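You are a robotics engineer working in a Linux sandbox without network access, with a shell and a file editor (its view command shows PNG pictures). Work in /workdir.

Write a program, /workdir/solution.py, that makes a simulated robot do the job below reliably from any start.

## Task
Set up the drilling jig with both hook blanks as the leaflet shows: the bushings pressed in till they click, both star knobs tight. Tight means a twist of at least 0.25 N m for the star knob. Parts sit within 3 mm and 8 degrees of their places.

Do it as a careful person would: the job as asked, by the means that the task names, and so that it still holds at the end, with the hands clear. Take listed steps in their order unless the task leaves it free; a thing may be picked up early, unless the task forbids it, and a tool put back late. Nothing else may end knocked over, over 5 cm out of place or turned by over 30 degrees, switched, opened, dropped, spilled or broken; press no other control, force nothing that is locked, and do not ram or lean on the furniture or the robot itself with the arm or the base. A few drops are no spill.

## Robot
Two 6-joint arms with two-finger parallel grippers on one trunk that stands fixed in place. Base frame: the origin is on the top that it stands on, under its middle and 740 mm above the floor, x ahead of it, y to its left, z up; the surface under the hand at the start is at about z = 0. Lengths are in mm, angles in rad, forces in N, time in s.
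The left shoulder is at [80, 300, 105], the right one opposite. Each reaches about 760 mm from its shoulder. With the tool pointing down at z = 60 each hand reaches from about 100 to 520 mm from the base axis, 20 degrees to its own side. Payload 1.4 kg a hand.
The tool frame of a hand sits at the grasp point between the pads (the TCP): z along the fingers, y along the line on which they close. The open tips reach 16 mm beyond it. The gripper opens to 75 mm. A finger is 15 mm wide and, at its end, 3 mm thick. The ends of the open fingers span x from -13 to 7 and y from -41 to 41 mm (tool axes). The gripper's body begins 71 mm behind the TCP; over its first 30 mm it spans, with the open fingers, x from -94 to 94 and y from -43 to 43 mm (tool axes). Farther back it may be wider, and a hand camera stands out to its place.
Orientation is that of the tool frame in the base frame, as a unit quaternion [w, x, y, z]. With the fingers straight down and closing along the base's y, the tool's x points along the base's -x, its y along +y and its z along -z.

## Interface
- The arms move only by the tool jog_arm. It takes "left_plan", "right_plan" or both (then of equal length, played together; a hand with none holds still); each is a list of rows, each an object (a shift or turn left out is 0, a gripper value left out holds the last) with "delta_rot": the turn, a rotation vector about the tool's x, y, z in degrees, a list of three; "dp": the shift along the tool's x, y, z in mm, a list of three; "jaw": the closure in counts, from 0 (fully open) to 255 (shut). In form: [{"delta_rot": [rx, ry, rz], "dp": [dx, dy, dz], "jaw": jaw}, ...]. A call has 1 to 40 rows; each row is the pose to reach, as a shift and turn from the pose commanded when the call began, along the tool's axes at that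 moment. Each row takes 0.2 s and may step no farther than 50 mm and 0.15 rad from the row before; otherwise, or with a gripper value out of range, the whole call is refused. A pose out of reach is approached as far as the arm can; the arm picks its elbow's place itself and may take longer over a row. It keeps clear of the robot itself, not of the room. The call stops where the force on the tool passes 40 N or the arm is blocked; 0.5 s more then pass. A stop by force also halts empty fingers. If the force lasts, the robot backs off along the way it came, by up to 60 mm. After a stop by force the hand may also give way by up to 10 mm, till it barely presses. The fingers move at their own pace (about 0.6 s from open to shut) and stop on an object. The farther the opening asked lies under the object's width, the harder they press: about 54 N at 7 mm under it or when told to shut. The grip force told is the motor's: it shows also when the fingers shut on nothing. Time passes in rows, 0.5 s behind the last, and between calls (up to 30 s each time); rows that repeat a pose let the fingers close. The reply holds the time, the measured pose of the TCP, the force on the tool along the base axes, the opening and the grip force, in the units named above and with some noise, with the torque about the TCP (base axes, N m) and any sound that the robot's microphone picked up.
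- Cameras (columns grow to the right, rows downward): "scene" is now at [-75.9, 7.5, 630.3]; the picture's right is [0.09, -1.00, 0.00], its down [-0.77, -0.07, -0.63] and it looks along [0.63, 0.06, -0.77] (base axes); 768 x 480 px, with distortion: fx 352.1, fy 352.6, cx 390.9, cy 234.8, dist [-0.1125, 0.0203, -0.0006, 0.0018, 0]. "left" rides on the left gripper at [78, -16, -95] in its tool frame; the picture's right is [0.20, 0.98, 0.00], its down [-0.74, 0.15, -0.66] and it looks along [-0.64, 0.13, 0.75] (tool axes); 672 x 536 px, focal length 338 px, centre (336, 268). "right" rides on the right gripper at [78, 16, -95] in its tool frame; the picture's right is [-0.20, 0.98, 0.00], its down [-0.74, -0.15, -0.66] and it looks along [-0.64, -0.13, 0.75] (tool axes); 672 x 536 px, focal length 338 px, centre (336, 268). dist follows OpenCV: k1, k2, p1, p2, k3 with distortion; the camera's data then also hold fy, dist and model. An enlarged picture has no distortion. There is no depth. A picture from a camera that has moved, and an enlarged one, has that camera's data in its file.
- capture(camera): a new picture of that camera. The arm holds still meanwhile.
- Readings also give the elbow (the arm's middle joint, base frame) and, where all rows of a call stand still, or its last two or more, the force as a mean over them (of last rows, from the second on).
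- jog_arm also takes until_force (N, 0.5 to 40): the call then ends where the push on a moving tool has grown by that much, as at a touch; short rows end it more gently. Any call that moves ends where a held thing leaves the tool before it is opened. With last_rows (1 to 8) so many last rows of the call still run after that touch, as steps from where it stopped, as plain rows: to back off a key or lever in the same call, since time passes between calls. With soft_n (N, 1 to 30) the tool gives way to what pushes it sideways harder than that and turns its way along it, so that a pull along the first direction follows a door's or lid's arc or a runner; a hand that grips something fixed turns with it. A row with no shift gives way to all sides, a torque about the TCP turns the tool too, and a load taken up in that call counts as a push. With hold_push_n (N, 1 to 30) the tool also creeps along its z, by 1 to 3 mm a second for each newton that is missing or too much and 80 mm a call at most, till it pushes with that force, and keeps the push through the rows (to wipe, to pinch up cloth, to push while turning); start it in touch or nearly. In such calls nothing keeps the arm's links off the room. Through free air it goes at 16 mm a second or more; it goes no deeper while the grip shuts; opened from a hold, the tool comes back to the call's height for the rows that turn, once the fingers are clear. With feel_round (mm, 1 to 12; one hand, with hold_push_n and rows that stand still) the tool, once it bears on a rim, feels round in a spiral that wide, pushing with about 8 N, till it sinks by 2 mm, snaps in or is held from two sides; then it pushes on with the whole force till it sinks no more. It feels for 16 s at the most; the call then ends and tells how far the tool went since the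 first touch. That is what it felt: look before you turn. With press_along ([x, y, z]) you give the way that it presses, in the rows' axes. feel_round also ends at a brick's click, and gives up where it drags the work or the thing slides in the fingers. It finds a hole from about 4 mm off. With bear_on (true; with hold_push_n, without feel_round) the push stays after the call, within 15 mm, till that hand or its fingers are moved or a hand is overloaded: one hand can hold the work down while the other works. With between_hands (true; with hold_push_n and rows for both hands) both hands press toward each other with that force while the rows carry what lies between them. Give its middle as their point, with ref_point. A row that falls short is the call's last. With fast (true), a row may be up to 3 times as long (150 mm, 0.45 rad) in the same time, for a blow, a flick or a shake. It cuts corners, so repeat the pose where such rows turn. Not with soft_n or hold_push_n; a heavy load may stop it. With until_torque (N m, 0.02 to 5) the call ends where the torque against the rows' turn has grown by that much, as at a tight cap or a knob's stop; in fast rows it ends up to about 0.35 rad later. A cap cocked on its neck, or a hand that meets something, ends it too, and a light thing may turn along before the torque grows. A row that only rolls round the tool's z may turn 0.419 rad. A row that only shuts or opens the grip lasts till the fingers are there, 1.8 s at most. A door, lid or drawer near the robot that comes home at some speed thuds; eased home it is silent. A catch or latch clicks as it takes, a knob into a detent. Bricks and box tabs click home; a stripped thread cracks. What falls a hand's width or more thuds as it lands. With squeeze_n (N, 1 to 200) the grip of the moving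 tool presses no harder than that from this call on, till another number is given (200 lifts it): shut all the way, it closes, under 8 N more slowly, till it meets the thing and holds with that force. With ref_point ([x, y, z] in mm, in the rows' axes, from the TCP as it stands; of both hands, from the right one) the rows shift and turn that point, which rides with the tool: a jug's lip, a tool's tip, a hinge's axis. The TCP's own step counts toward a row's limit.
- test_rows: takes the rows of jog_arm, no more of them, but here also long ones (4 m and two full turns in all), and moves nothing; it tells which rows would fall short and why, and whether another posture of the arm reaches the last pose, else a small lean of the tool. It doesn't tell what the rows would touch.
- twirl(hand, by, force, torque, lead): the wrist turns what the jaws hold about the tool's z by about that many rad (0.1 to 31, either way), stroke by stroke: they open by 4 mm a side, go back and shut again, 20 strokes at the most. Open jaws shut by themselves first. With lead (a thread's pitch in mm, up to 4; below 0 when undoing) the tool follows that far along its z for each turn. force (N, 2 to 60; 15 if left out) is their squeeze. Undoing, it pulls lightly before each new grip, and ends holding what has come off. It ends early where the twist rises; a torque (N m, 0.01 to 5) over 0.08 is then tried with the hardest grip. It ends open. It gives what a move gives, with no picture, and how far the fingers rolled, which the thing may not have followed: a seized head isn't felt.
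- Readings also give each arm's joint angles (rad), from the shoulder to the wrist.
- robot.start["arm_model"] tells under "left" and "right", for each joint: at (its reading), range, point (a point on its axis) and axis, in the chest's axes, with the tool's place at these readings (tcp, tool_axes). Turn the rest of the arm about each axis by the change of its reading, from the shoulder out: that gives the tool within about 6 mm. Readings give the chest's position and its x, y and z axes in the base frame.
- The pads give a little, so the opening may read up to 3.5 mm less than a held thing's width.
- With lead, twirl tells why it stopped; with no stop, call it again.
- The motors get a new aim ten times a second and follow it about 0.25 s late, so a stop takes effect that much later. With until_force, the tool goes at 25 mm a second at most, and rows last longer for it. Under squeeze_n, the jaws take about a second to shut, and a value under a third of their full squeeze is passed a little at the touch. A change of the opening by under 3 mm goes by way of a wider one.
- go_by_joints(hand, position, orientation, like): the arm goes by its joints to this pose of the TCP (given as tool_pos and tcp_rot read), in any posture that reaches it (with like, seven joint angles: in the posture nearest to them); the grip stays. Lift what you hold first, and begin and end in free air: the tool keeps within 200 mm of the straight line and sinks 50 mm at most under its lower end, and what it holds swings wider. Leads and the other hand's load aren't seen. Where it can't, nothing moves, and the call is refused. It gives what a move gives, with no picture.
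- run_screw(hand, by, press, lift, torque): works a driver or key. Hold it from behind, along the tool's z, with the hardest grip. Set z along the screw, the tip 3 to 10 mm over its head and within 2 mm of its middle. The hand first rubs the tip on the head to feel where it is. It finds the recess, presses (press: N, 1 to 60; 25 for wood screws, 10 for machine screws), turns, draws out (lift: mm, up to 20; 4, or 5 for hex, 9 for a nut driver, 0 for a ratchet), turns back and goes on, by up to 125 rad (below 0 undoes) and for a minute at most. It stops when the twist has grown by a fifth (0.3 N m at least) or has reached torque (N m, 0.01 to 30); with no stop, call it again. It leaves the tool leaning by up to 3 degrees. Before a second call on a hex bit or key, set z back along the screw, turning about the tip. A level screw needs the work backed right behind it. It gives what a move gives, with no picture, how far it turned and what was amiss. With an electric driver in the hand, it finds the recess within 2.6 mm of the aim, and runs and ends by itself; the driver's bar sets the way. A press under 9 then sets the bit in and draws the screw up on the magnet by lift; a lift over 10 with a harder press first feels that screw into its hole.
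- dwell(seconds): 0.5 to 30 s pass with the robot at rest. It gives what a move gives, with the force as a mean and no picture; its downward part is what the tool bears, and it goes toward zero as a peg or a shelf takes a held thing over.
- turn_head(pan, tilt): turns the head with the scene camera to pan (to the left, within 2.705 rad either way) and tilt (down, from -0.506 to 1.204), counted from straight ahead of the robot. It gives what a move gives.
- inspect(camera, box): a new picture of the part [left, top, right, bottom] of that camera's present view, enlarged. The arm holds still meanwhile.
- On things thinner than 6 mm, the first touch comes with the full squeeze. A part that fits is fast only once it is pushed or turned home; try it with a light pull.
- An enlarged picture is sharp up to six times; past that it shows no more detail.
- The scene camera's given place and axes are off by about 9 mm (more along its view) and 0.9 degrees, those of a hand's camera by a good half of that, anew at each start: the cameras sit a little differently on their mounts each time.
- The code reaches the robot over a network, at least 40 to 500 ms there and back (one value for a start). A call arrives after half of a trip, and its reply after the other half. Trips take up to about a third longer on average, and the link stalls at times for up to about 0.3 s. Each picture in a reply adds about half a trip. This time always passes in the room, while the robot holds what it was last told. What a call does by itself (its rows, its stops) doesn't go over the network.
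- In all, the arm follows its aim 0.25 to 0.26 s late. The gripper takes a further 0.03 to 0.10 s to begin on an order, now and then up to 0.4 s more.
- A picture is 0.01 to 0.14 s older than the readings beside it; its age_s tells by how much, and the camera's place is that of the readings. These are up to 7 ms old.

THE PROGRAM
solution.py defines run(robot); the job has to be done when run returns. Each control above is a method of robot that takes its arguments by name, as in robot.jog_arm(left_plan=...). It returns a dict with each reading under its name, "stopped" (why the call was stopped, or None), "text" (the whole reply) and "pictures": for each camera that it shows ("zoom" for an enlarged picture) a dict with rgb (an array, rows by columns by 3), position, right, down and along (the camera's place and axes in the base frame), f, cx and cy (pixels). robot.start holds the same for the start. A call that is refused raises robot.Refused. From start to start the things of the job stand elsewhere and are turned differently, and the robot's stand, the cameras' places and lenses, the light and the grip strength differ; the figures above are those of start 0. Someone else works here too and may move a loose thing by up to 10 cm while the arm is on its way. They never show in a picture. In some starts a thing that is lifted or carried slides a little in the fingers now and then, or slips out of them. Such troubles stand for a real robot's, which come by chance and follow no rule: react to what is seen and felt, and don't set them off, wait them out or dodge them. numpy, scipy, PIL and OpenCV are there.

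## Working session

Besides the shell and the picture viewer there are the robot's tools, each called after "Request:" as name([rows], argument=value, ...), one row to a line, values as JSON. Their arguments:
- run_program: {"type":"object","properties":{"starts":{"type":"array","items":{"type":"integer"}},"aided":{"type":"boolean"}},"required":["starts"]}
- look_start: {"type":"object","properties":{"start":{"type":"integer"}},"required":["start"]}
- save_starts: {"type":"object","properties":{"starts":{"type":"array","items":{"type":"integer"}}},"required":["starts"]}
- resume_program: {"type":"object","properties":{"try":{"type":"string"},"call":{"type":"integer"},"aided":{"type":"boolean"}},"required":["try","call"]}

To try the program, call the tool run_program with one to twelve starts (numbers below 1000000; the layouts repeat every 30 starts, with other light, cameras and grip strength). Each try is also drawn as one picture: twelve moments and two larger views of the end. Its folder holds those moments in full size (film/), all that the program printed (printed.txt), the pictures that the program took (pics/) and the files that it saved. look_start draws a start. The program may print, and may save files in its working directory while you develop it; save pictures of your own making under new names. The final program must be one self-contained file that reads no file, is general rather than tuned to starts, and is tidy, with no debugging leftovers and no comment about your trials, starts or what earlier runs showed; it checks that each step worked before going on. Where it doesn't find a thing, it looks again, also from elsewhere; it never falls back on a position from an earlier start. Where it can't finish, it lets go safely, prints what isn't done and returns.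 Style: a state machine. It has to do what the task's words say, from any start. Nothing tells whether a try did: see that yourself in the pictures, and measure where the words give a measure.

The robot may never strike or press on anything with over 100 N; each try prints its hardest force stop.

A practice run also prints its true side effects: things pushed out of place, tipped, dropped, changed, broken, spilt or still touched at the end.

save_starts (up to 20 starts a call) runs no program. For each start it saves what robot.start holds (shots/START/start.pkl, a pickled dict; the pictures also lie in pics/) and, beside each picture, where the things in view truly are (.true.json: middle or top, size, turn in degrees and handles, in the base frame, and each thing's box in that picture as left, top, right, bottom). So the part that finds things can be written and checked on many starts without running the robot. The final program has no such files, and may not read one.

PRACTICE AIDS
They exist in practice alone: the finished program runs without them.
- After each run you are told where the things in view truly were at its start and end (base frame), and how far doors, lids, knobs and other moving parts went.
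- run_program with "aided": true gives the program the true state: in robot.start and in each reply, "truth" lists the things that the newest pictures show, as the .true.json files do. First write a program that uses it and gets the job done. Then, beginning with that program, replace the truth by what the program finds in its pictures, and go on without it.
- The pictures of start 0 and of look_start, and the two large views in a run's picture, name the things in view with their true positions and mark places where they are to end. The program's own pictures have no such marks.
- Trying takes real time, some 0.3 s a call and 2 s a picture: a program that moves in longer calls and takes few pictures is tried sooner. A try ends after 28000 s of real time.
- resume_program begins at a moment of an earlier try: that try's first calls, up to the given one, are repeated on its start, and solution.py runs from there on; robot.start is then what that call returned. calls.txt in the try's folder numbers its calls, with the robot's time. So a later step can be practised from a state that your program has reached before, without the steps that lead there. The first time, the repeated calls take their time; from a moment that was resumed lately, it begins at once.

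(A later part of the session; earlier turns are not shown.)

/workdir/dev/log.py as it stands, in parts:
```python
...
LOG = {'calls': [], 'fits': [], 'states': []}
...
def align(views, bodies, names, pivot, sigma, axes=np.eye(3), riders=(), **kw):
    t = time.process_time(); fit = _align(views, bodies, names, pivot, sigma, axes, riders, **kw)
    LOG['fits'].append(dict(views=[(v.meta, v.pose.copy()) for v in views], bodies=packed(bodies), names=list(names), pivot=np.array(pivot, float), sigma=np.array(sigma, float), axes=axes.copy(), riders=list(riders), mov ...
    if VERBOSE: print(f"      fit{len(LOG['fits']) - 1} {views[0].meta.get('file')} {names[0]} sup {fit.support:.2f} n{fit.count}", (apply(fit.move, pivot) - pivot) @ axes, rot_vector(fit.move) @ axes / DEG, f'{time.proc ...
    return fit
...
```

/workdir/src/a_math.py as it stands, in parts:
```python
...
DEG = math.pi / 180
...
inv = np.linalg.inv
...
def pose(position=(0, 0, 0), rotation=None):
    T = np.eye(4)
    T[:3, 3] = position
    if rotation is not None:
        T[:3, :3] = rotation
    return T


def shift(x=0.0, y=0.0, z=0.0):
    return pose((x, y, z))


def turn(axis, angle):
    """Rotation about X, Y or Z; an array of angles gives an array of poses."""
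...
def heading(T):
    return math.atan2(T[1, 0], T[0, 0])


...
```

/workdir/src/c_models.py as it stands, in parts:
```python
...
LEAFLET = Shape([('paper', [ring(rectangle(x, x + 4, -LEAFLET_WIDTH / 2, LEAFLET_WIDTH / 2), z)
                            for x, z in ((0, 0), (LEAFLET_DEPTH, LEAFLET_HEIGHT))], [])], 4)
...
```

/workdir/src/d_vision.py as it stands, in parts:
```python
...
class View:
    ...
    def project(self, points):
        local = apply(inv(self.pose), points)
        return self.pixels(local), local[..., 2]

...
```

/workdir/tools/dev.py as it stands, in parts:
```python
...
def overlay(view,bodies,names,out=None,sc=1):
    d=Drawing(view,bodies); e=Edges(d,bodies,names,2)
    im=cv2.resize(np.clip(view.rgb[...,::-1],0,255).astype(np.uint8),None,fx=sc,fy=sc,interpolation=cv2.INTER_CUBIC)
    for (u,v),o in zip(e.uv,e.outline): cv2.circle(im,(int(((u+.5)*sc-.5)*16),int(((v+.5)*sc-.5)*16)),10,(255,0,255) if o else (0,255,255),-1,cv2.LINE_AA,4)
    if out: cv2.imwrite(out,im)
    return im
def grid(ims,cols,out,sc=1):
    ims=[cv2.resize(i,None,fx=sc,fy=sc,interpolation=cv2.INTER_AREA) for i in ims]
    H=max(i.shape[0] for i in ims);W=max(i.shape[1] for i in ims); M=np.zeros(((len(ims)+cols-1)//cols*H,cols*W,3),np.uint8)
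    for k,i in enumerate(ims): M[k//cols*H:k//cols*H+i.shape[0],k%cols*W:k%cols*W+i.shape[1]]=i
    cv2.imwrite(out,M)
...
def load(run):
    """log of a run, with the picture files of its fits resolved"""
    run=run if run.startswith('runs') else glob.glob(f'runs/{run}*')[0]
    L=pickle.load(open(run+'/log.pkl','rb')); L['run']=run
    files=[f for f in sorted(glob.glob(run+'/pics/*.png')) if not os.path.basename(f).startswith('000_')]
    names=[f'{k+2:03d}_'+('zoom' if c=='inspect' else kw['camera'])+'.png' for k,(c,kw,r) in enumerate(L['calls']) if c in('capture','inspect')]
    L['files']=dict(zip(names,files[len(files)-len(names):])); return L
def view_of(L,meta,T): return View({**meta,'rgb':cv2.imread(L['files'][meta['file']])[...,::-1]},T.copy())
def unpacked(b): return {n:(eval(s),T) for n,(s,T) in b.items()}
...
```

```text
Traceback (most recent call last):
  File "solution.py", line 1530, in run
    job.run(state)
    ~~~~~~~^^^^^^^
  File "solution.py", line 1273, in run
    state = getattr(self, state.name.lower())()
  File "solution.py", line 1572, in choose
    planner = Planner(self.world, self.arms, part, seat)
  File "solution.py", line 1080, in __init__
    costs, self.puts = self.holds(shift(z=seat.let_go) @ world.seat_pose(seat), seat.entry + 6 - seat.let_go)
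                                                         ~~~~~~~~~~~~~~~^^^^^^
  File "solution.py", line 755, in seat_pose
    return self.host(seat).pose @ seat.place
           ^^^^^^^^^^^^^^^^^^^^
AttributeError: 'NoneType' object has no attribute 'pose'

left errors [ 3.25 -4.12 -0.03] [ 0.12  0.1  -0.55 -0.12 -0.03 -0.64 -0.68 -1.  ] mount [ 70.01 -16.9  -91.99]
right errors [17.02 -7.05 -1.34] [-0.19 -0.46  0.02 -0.15  0.03  0.74 -0.99  3.79] mount [ 74.51  16.58 -88.18]

start 11: the program ran to its end; ended at 30 s after 22 calls; force stops 0; side effects: none; picture: runs/012_start11/film.png
truly, at the start (base frame, mm): red nest plate middle [308.0, 98.0, 23.0], turned 0.0 degrees; guide bar middle [308.0, -282.0, 24.0], turned 0.0 degrees; hook blank middle [378.0, 277.0, 10.0], turned -72.0 degrees; hook blank middle [178.0, 1.0, 21.0], turned 135.0 degrees; star knob middle [393.0, -385.0, 24.0], turned 76.0 degrees; drill bushing middle [429.0, -125.0, 20.0], turned -133.0 degrees; star knob middle [336.0, -482.0, 13.0], turned -88.0 degrees; jig base middle [323.0, -102.0, 41.0], turned -90.0 degrees; jig build board middle [308.0, -102.0, 11.0], turned -90.0 degrees; drilling jig leaflet middle [561.0, -101.0, 133.0], turned -92.0 degrees
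truly, at the end (base frame, mm): red nest plate middle [308.0, 98.0, 23.0], turned 0.0 degrees; guide bar middle [308.0, -282.0, 24.0], turned 0.0 degrees; hook blank middle [378.0, 277.0, 10.0], turned -72.0 degrees; hook blank middle [178.0, 1.0, 21.0], turned 135.0 degrees; drill bushing middle [246.0, -431.0, 20.0], turned -52.0 degrees; star knob middle [393.0, -385.0, 24.0], turned 76.0 degrees; drill bushing middle [429.0, -125.0, 20.0], turned -133.0 degrees; star knob middle [336.0, -482.0, 13.0], turned -88.0 degrees; drilling jig leaflet middle [561.0, -101.0, 133.0], turned -92.0 degrees; jig base middle [323.0, -102.0, 41.0], turned -90.0 degrees; jig build board middle [308.0, -102.0, 11.0], turned -90.0 degrees
tool [-115.84  192.54  149.12] F [-1.6, 1.8, -2.2] Tz 0.03 w 75.0 0.1  
      fit3 011_left.png board sup 0.70 n561 [-0.71 -1.07  1.29] [-0.32 -0.05 -0.23] 0.0s
    #11 t18.1 jog_a l n15  tool [127.1  400.13 274.25] F [-0.3, 0.3, 0.3] Tz -0.06 w 75.0 0.1  
    #12 t20.8 jog_a r n10  tool [-62.83 -63.54 152.1 ] F [-1.2, 0.6, -0.2] Tz 0.05 w 75.0 0.0  
      fit4 014_right.png finger 1 sup 0.93 n291 [-0.97 -2.62  4.12] [ 0.91 -0.29  0.31] 0.1s
      fit5 015_right.png board sup 0.87 n858 [  1.29 -19.06  -0.63] [-1.58  1.95  5.  ] 0.2s
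    #15 t24.8 jog_a r n12  tool [-62.87 -60.88 148.25] F [1.7, -0.3, 0.5] Tz 0.0 w 75.0 0.1  
      fit6 017_right.png board sup 0.80 n757 [0.01 0.55 0.21] [-0.06 -0.01  0.18] 0.1s
    #17 t28.9 jog_a r n15  tool [ 119.33 -200.29  285.54] F [2.2, -0.2, 3.0] Tz 0.01 w 75.0 0.0  
== [1] call 17 t29 SURVEY  
Traceback (most recent call last):
  File "solution.py", line 1530, in run
    job.run(state)
    ~~~~~~~^^^^^^^
  File "solution.py", line 1273, in run
    state = getattr(self, state.name.lower())()
  File "solution.py", line 1572, in choose
    planner = Planner(self.world, self.arms, part, seat)
  File "solution.py", line 1080, in __init__
    costs, self.puts = self.holds(shift(z=seat.let_go) @ world.seat_pose(seat), seat.entry + 6 - seat.let_go)
                                                         ~~~~~~~~~~~~~~~^^^^^^
  File "solution.py", line 755, in seat_pose
    return self.host(seat).pose @ seat.place
           ^^^^^^^^^^^^^^^^^^^^
AttributeError: 'NoneType' object has no attribute 'pose'
Traceback (most recent call last):
  File "solution.py", line 1530, in run
    job.run(state)
    ~~~~~~~^^^^^^^
  File "solution.py", line 1273, in run
    state = getattr(self, state.name.lower())()
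  File "solution.py", line 1572, in choose
    planner = Planner(self.world, self.arms, part, seat)
  File "solution.py", line 1080, in __init__
    costs, self.puts = self.holds(shift(z=seat.let_go) @ world.seat_pose(seat), seat.entry + 6 - seat.let_go)
                                                         ~~~~~~~~~~~~~~~^^^^^^
  File "solution.py", line 755, in seat_pose
    return self.host(seat).pose @ seat.place
           ^^^^^^^^^^^^^^^^^^^^
AttributeError: 'NoneType' object has no attribute 'pose'

left errors [ 6.06 10.26 -4.46] [ 0.16 -0.98  0.04 -0.09  0.06  1.31  0.43 -2.31] mount [ 72.11 -15.02 -87.19]
right errors [-6.32 10.74 -0.65] [-0.09 -0.56 -0.36 -0.12 -0.06 -1.89 -0.54  4.74] mount [ 77.16  18.55 -90.81]

start 13: the program ran to its end; ended at 27 s after 22 calls; force stops 0; side effects: none; picture: runs/012_start13/film.png
truly, at the start (base frame, mm): red nest plate middle [308.0, 198.0, 23.0], turned 0.0 degrees; guide bar middle [308.0, -182.0, 24.0], turned 0.0 degrees; hook blank middle [154.0, 240.0, 10.0], turned -104.0 degrees; hook blank middle [414.0, 354.0, 16.0], turned -34.0 degrees; drill bushing middle [469.0, -329.0, 9.0], turned -45.0 degrees; star knob middle [188.0, -329.0, 24.0], turned 137.0 degrees; drill bushing middle [429.0, 41.0, 20.0], turned 100.0 degrees; star knob middle [212.0, -48.0, 24.0], turned -55.0 degrees; drilling jig leaflet middle [568.0, -67.0, 133.0], turned -94.0 degrees; jig base middle [323.0, -2.0, 41.0], turned -90.0 degrees; jig build board middle [308.0, -2.0, 11.0], turned -90.0 degrees
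truly, at the end (base frame, mm): red nest plate middle [308.0, 198.0, 23.0], turned 0.0 degrees; guide bar middle [308.0, -182.0, 24.0], turned 0.0 degrees; hook blank middle [154.0, 240.0, 10.0], turned -104.0 degrees; hook blank middle [414.0, 354.0, 16.0], turned -34.0 degrees; drill bushing middle [469.0, -329.0, 9.0], turned -45.0 degrees; star knob middle [188.0, -329.0, 24.0], turned 137.0 degrees; drill bushing middle [429.0, 41.0, 20.0], turned 100.0 degrees; star knob middle [212.0, -48.0, 24.0], turned -55.0 degrees; drilling jig leaflet middle [568.0, -67.0, 133.0], turned -94.0 degrees; jig base middle [323.0, -2.0, 41.0], turned -90.0 degrees; jig build board middle [308.0, -2.0, 11.0], turned -90.0 degrees
.06 150.04] F [0.6, -0.8, -0.4] Tz 0.03 w 75.0 0.0  
      fit3 011_left.png board sup 0.74 n745 [-0.26 -1.46  0.67] [-0.37 -0.18 -0.12] 0.1s
    #11 t16.5 jog_a l n15  tool [128.5  297.75 270.54] F [-0.2, -0.3, -2.2] Tz 0.01 w 75.0 0.1  
    #12 t19.4 jog_a r n11  tool [ -85.05 -116.37  149.4 ] F [-1.9, -2.2, -1.4] Tz 0.06 w 75.0 0.0  
      fit4 014_right.png finger 1 sup 0.94 n264 [10.61  1.81 -5.47] [-0.13 -0.43 -0.16] 0.1s
      fit5 015_right.png board sup 0.80 n807 [ 5.98 -2.13 -0.63] [-0.71  2.41 -1.94] 0.2s
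    #15 t22.8 jog_a r n11  tool [ -85.46 -114.08  149.2 ] F [-2.0, -2.5, -2.7] Tz -0.02 w 75.0 0.2  
      fit6 017_right.png board sup 0.73 n725 [-0.43 -0.31  0.74] [-0.28 -0.15  0.16] 0.1s
    #17 t26.7 jog_a r n15  tool [ 118.83 -296.54  287.21] F [0.6, 0.3, -0.4] Tz -0.02 w 75.0 0.2  
== [1] call 17 t27 SURVEY  
Traceback (most recent call last):
  File "solution.py", line 1530, in run
    job.run(state)
    ~~~~~~~^^^^^^^
  File "solution.py", line 1273, in run
    state = getattr(self, state.name.lower())()
  File "solution.py", line 1572, in choose
    planner = Planner(self.world, self.arms, part, seat)
  File "solution.py", line 1080, in __init__
    costs, self.puts = self.holds(shift(z=seat.let_go) @ world.seat_pose(seat), seat.entry + 6 - seat.let_go)
                                                         ~~~~~~~~~~~~~~~^^^^^^
  File "solution.py", line 755, in seat_pose
    return self.host(seat).pose @ seat.place
           ^^^^^^^^^^^^^^^^^^^^
AttributeError: 'NoneType' object has no attribute 'pose'
Traceback (most recent call last):
  File "solution.py", line 1530, in run
    job.run(state)
    ~~~~~~~^^^^^^^
  File "solution.py", line 1273, in run
    state = getattr(self, state.name.lower())()
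  File "solution.py", line 1572, in choose
    planner = Planner(self.world, self.arms, part, seat)
  File "solution.py", line 1080, in __init__
    costs, self.puts = self.holds(shift(z=seat.let_go) @ world.seat_pose(seat), seat.entry + 6 - seat.let_go)
                                                         ~~~~~~~~~~~~~~~^^^^^^
  File "solution.py", line 755, in seat_pose
    return self.host(seat).pose @ seat.place
           ^^^^^^^^^^^^^^^^^^^^
AttributeError: 'NoneType' object has no attribute 'pose'

left errors [ 6.58 -3.17 -1.74] [ 0.61 -0.74  0.55 -0.02  0.07  2.05  0.11 -1.08] mount [ 74.99 -14.69 -92.71]
right errors [-12.95  -1.17  -0.16] [-0.16 -0.42 -0.02 -0.15 -0.07 -1.92  0.53 -1.89] mount [  88.66   15.79 -100.67]

start 19: the program ran to its end; ended at 29 s after 22 calls; force stops 0; side effects: none; picture: runs/012_start19/film.png
truly, at the start (base frame, mm): red nest plate middle [358.0, 348.0, 23.0], turned 0.0 degrees; guide bar middle [358.0, -32.0, 24.0], turned 0.0 degrees; hook blank middle [187.0, 361.0, 10.0], turned 62.0 degrees; hook blank middle [418.0, 526.0, 10.0], turned 32.0 degrees; drill bushing middle [351.0, -224.0, 9.0], turned 72.0 degrees; star knob middle [405.0, -241.0, 13.0], turned 119.0 degrees; drill bushing middle [256.0, -101.0, 20.0], turned 168.0 degrees; star knob middle [501.0, -116.0, 13.0], turned -46.0 degrees; jig base middle [373.0, 148.0, 41.0], turned -90.0 degrees; jig build board middle [358.0, 148.0, 11.0], turned -90.0 degrees; drilling jig leaflet middle [608.0, 150.0, 133.0], turned -89.0 degrees
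truly, at the end (base frame, mm): red nest plate middle [358.0, 348.0, 23.0], turned 0.0 degrees; guide bar middle [358.0, -32.0, 24.0], turned 0.0 degrees; hook blank middle [187.0, 361.0, 10.0], turned 62.0 degrees; hook blank middle [418.0, 526.0, 10.0], turned 32.0 degrees; drill bushing middle [351.0, -224.0, 9.0], turned 72.0 degrees; star knob middle [405.0, -241.0, 13.0], turned 119.0 degrees; drill bushing middle [256.0, -101.0, 20.0], turned 168.0 degrees; star knob middle [501.0, -116.0, 13.0], turned -46.0 degrees; drilling jig leaflet middle [608.0, 150.0, 133.0], turned -89.0 degrees; jig base middle [373.0, 148.0, 41.0], turned -90.0 degrees; jig build board middle [358.0, 148.0, 11.0], turned -90.0 degrees
0.28  49.49 149.95] F [-0.2, 0.3, -1.4] Tz 0.0 w 75.1 0.2  
      fit3 011_left.png board sup 0.88 n730 [ 0.3  -0.27  0.08] [-0.19 -0.09 -0.15] 0.0s
    #11 t17.2 jog_a l n13  tool [ 77.2  150.33 276.71] F [0.5, -0.5, -0.1] Tz 0.01 w 75.1 0.1  
    #12 t20.1 jog_a r n11  tool [-165.83 -254.35  146.4 ] F [0.3, -0.5, -0.3] Tz 0.06 w 75.1 0.0  
      fit4 014_right.png finger 1 sup 0.93 n297 [-0.81 -1.79  3.34] [-0.27 -0.26 -0.03] 0.1s
      fit5 015_right.png board sup 0.74 n452 [-11.75  -2.18   2.71] [ 0.31  2.7  -2.92] 0.1s
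    #15 t23.9 jog_a r n11  tool [-169.   -254.66  150.97] F [-0.2, -1.9, -2.1] Tz -0.03 w 75.1 0.0  
      fit6 017_right.png board sup 0.73 n452 [-0.8   0.95 -0.19] [-0.08 -0.2   0.43] 0.1s
    #17 t28.0 jog_a r n15  tool [  71.01 -448.3   280.8 ] F [2.0, 0.2, 2.4] Tz 0.02 w 75.1 0.0  
== [1] call 17 t28 SURVEY  
Traceback (most recent call last):
  File "solution.py", line 1530, in run
    job.run(state)
    ~~~~~~~^^^^^^^
  File "solution.py", line 1273, in run
    state = getattr(self, state.name.lower())()
  File "solution.py", line 1572, in choose
    planner = Planner(self.world, self.arms, part, seat)
  File "solution.py", line 1080, in __init__
    costs, self.puts = self.holds(shift(z=seat.let_go) @ world.seat_pose(seat), seat.entry + 6 - seat.let_go)
                                                         ~~~~~~~~~~~~~~~^^^^^^
  File "solution.py", line 755, in seat_pose
    return self.host(seat).pose @ seat.place
           ^^^^^^^^^^^^^^^^^^^^
AttributeError: 'NoneType' object has no attribute 'pose'
Traceback (most recent call last):
  File "solution.py", line 1530, in run
    job.run(state)
    ~~~~~~~^^^^^^^
  File "solution.py", line 1273, in run
    state = getattr(self, state.name.lower())()
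  File "solution.py", line 1572, in choose
    planner = Planner(self.world, self.arms, part, seat)
  File "solution.py", line 1080, in __init__
    costs, self.puts = self.holds(shift(z=seat.let_go) @ world.seat_pose(seat), seat.entry + 6 - seat.let_go)
                                                         ~~~~~~~~~~~~~~~^^^^^^
  File "solution.py", line 755, in seat_pose
    return self.host(seat).pose @ seat.place
           ^^^^^^^^^^^^^^^^^^^^
AttributeError: 'NoneType' object has no attribute 'pose'

left errors [10.81  0.19  1.93] [ 0.43 -0.04 -0.27  0.09  0.01  0.67  1.05  1.72] mount [ 79.76 -15.94 -99.46]
right errors [ 6.21  2.61 -2.31] [-0.08 -0.35  0.44 -0.19 -0.03 -1.21  1.7  -2.3 ] mount [ 76.84  17.56 -91.65]
```

```bash
cd /workdir
cat > /tmp/t.py <<'E'
exec(open('/workdir/tools/dev.py').read())
ims=[]
for s in (16,14,9):
    L=load(f'012_start{s}')
    for meta,T,b in L['survey']:
        ims.append(cv2.imread(L['files'][meta['file']]))
print(ims[0].shape, meta['f'])
grid(ims,3,'/tmp/m.png',0.75)
E
python /tmp/t.py
```

```text
(480, 768, 3) 1033.9
```

View /tmp/m.png

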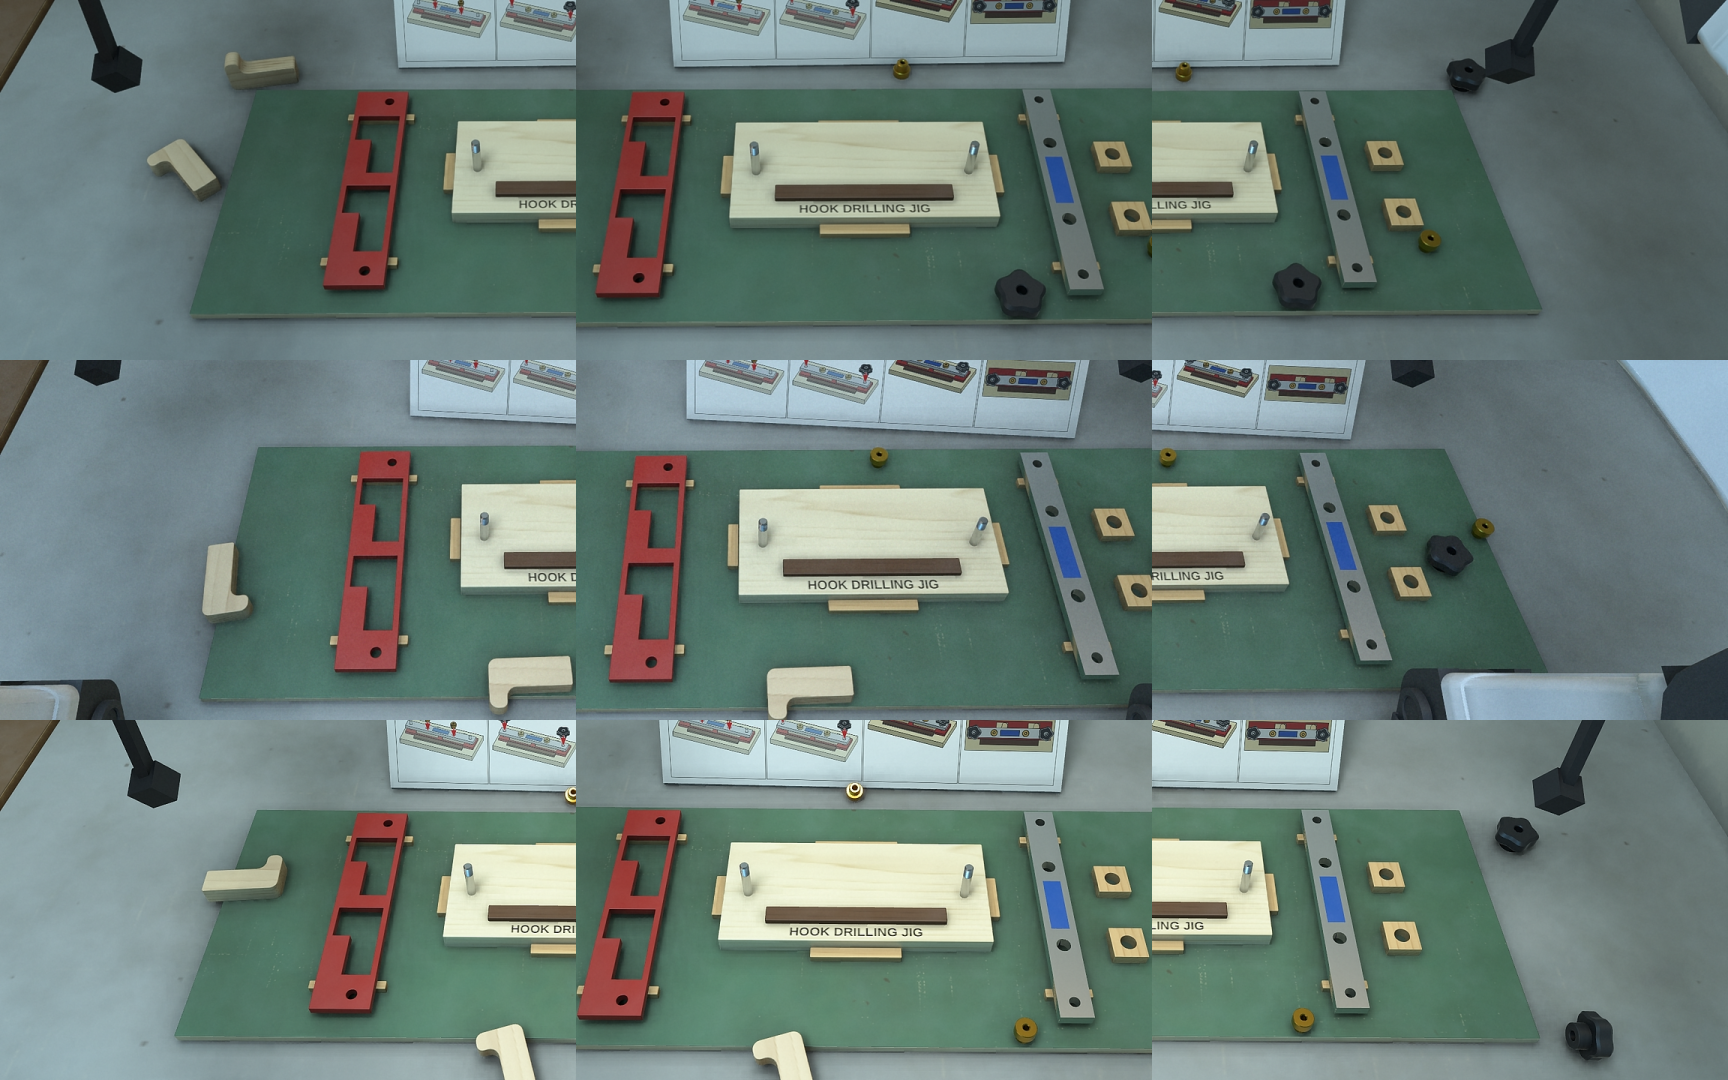

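```bash
cd /workdir; cat > /tmp/t.py <<'E'
exec(open('/workdir/tools/dev.py').read())
runs=[r for r in sorted(glob.glob('runs/012_*'))+sorted(glob.glob('runs/010_*'))]
ims=[]
for r in runs:
    L=load(r); f=L['fits'][0]; v=view_of(L,*f['views'][0]); v.pose=inv(f['move'])@v.pose
    T=L['truth']; b=np.array([o for o in T if 'board' in o['name']][0]['centre'])*[1,1,0]
    o=[o for o in T if 'leaflet' in o['name']][0]
    C=pose((o['centre']-b)*[1,1,0])@turn(Z,(o['yaw']+90)*DEG)
    bodies={k:x for k,x in unpacked(L['survey'][0][2]).items()}
    t=time.time(); best=None
    for y in range(-160,161,40):
        bodies['leaflet']=(LEAFLET,shift(167,y))
        fit=align([v],bodies,['leaflet'],(167,y,0),(8,16,.1,.1,.1,3))
        if best is None or fit.support>best[0]: best=(fit.support,fit.move@shift(167,y))
    D=inv(C)@best[1]
    print(r,o['size'],f'{best[0]:.2f}',D[:3,3],heading(D)/DEG,f'{time.time()-t:.1f}')
    bodies['leaflet']=(LEAFLET,best[1])
    im=overlay(v,bodies,['leaflet'],sc=1.5); u=int(v.project(best[1][:3,3])[0][0]*1.5)
    ims.append(im[80:400,max(u-220,0):u+220])
grid(ims,4,'/tmp/m.png',1)
E
python /tmp/t.py
```

```text
runs/012_start1 [420.0, 193.0, 265.0] 0.99 [-94.34  -0.02  -0.03] 0.30339929501071167 0.8
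runs/012_start11 [420.0, 193.0, 265.0] 0.99 [-95.51  -0.37  -0.07] 0.11060912270229936 0.6
runs/012_start13 [420.0, 193.0, 265.0] 1.00 [-95.03   0.07  -0.05] -0.24484964833225295 0.6
runs/012_start14 [420.0, 193.0, 265.0] 1.00 [-95.89  -1.57  -0.08] 0.25146112752821104 0.6
runs/012_start16 [420.0, 193.0, 265.0] 0.99 [-94.01   1.08  -0.02] -0.4320089003024678 0.6
runs/012_start18 [420.0, 193.0, 265.0] 1.00 [-95.22   0.48  -0.05] 0.03248056497842684 0.6
runs/012_start19 [420.0, 193.0, 265.0] 0.99 [-93.2   -1.22  -0.09] 0.3454519063063086 0.6
runs/012_start2 [420.0, 193.0, 265.0] 1.00 [-95.51  -0.31  -0.1 ] -0.10967091054825598 0.6
runs/012_start3 [420.0, 193.0, 265.0] 1.00 [-94.83  -0.31  -0.07] 0.30407672180814954 0.6
runs/012_start5 [420.0, 193.0, 265.0] 1.00 [-93.96   1.19  -0.04] -0.5088320985500305 0.6
runs/012_start7 [420.0, 193.0, 265.0] 1.00 [-94.28  -0.63  -0.1 ] 0.4308308771461688 0.6
runs/012_start9 [420.0, 193.0, 265.0] 0.99 [-94.46  -0.25  -0.04] 0.034428711771072894 0.5
runs/010_start0 [420.0, 193.0, 265.0] 0.99 [-95.13  -0.15  -0.04] -0.1512431979368453 0.5
runs/010_start8 [420.0, 193.0, 265.0] 0.99 [-93.61  -0.26   0.01] 0.6268141149901106 0.5
```

View /tmp/m.png

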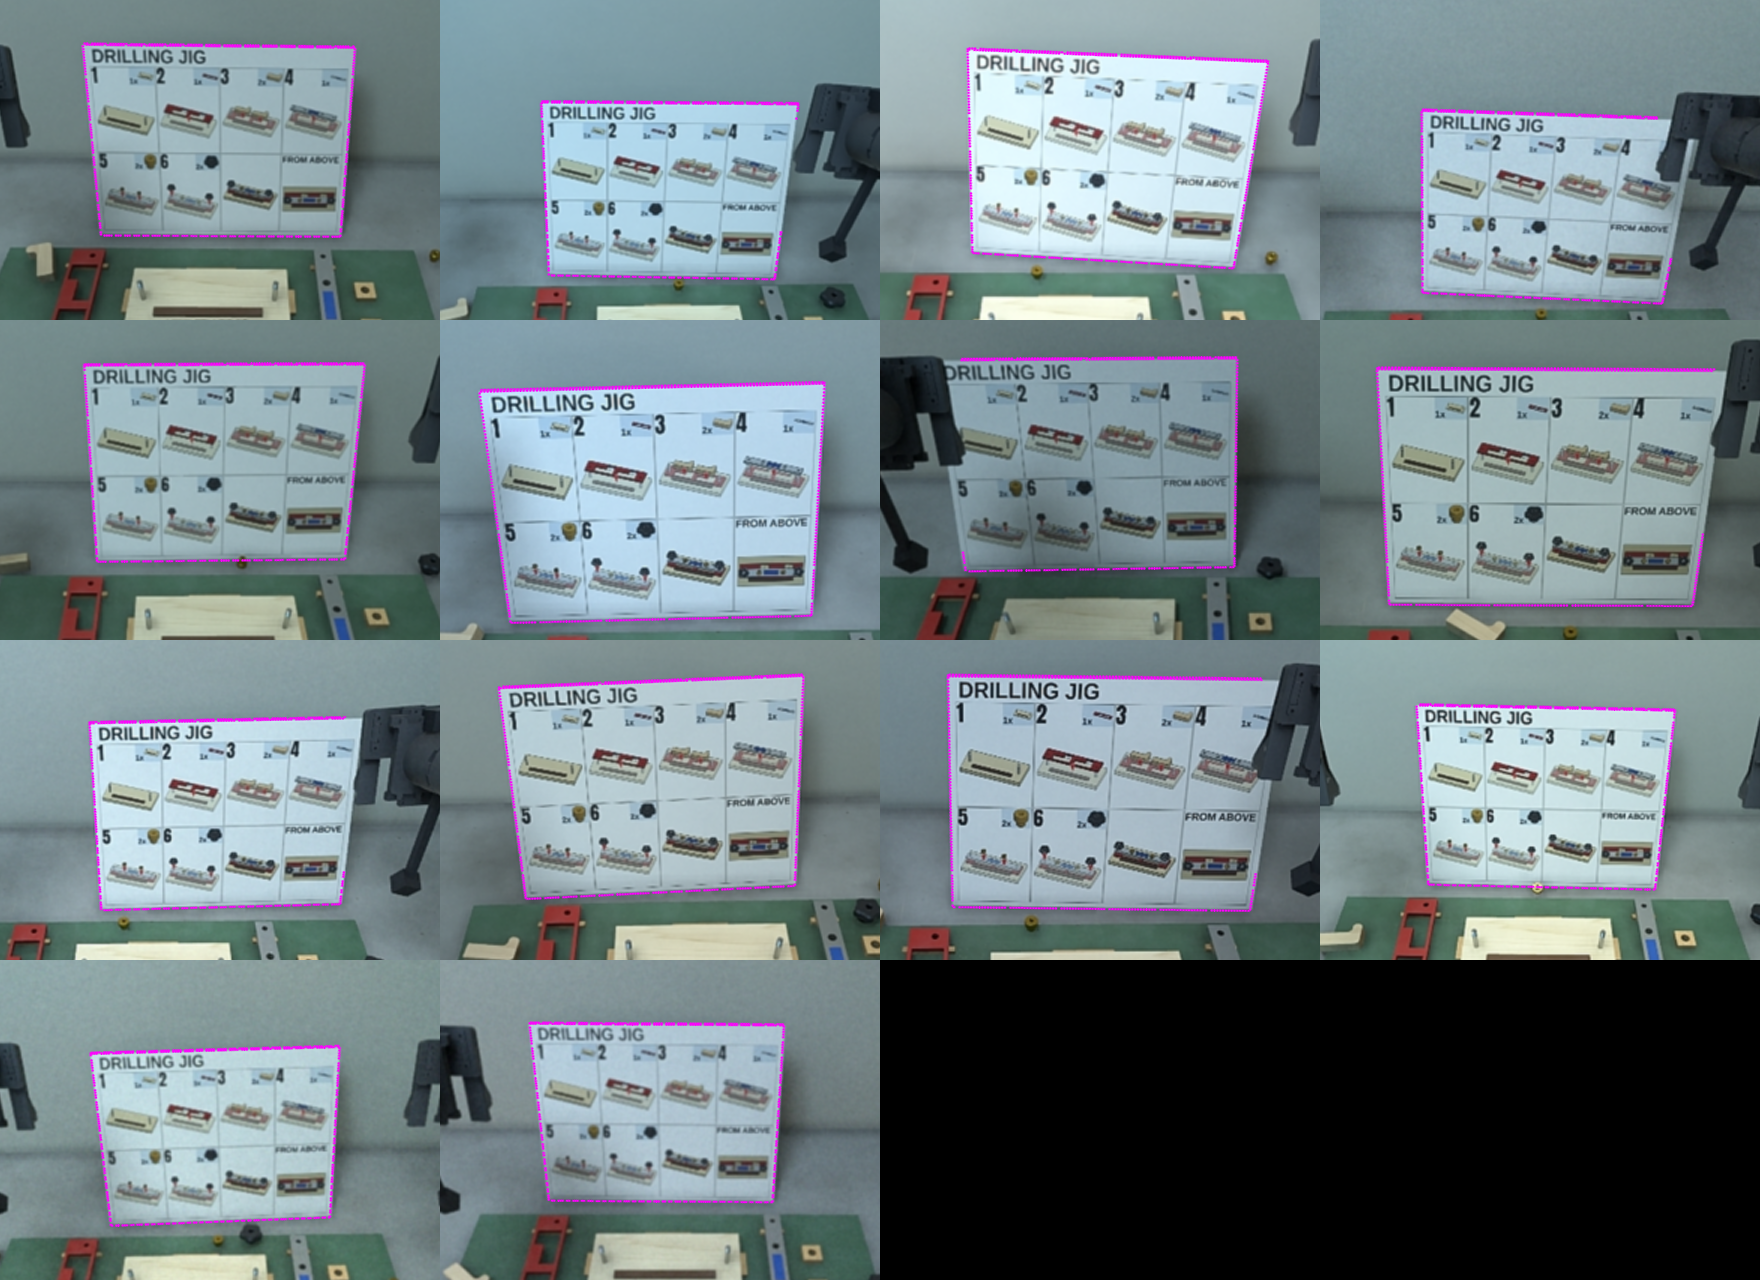

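```bash
cd /workdir; ls; wc -l src/*.py dev/*.py tools/*.py
```

```text
dev
exp
pics
runs
shots
solution.py
src
src_old
start0
tools
view
    98 src/a_math.py
   121 src/b_shape.py
   226 src/c_models.py
   267 src/d_vision.py
    74 src/e_world.py
   268 src/f_arm.py
   102 src/g_plan.py
    16 src/h_find.py
    77 src/i_sight.py
   189 src/j_job.py
    23 dev/aided.py
    96 dev/log.py
    26 dev/x_data.py
    48 dev/x_knob.py
     6 tools/build.py
    69 tools/bundle.py
    35 tools/dev.py
    54 tools/fingerfit.py
     3 tools/fits.py
    44 tools/geom.py
    23 tools/kincheck.py
    35 tools/kinfit.py
    38 tools/kinfit2.py
    15 tools/mont.py
     6 tools/resume.py
    11 tools/summ.py
  1970 total
```

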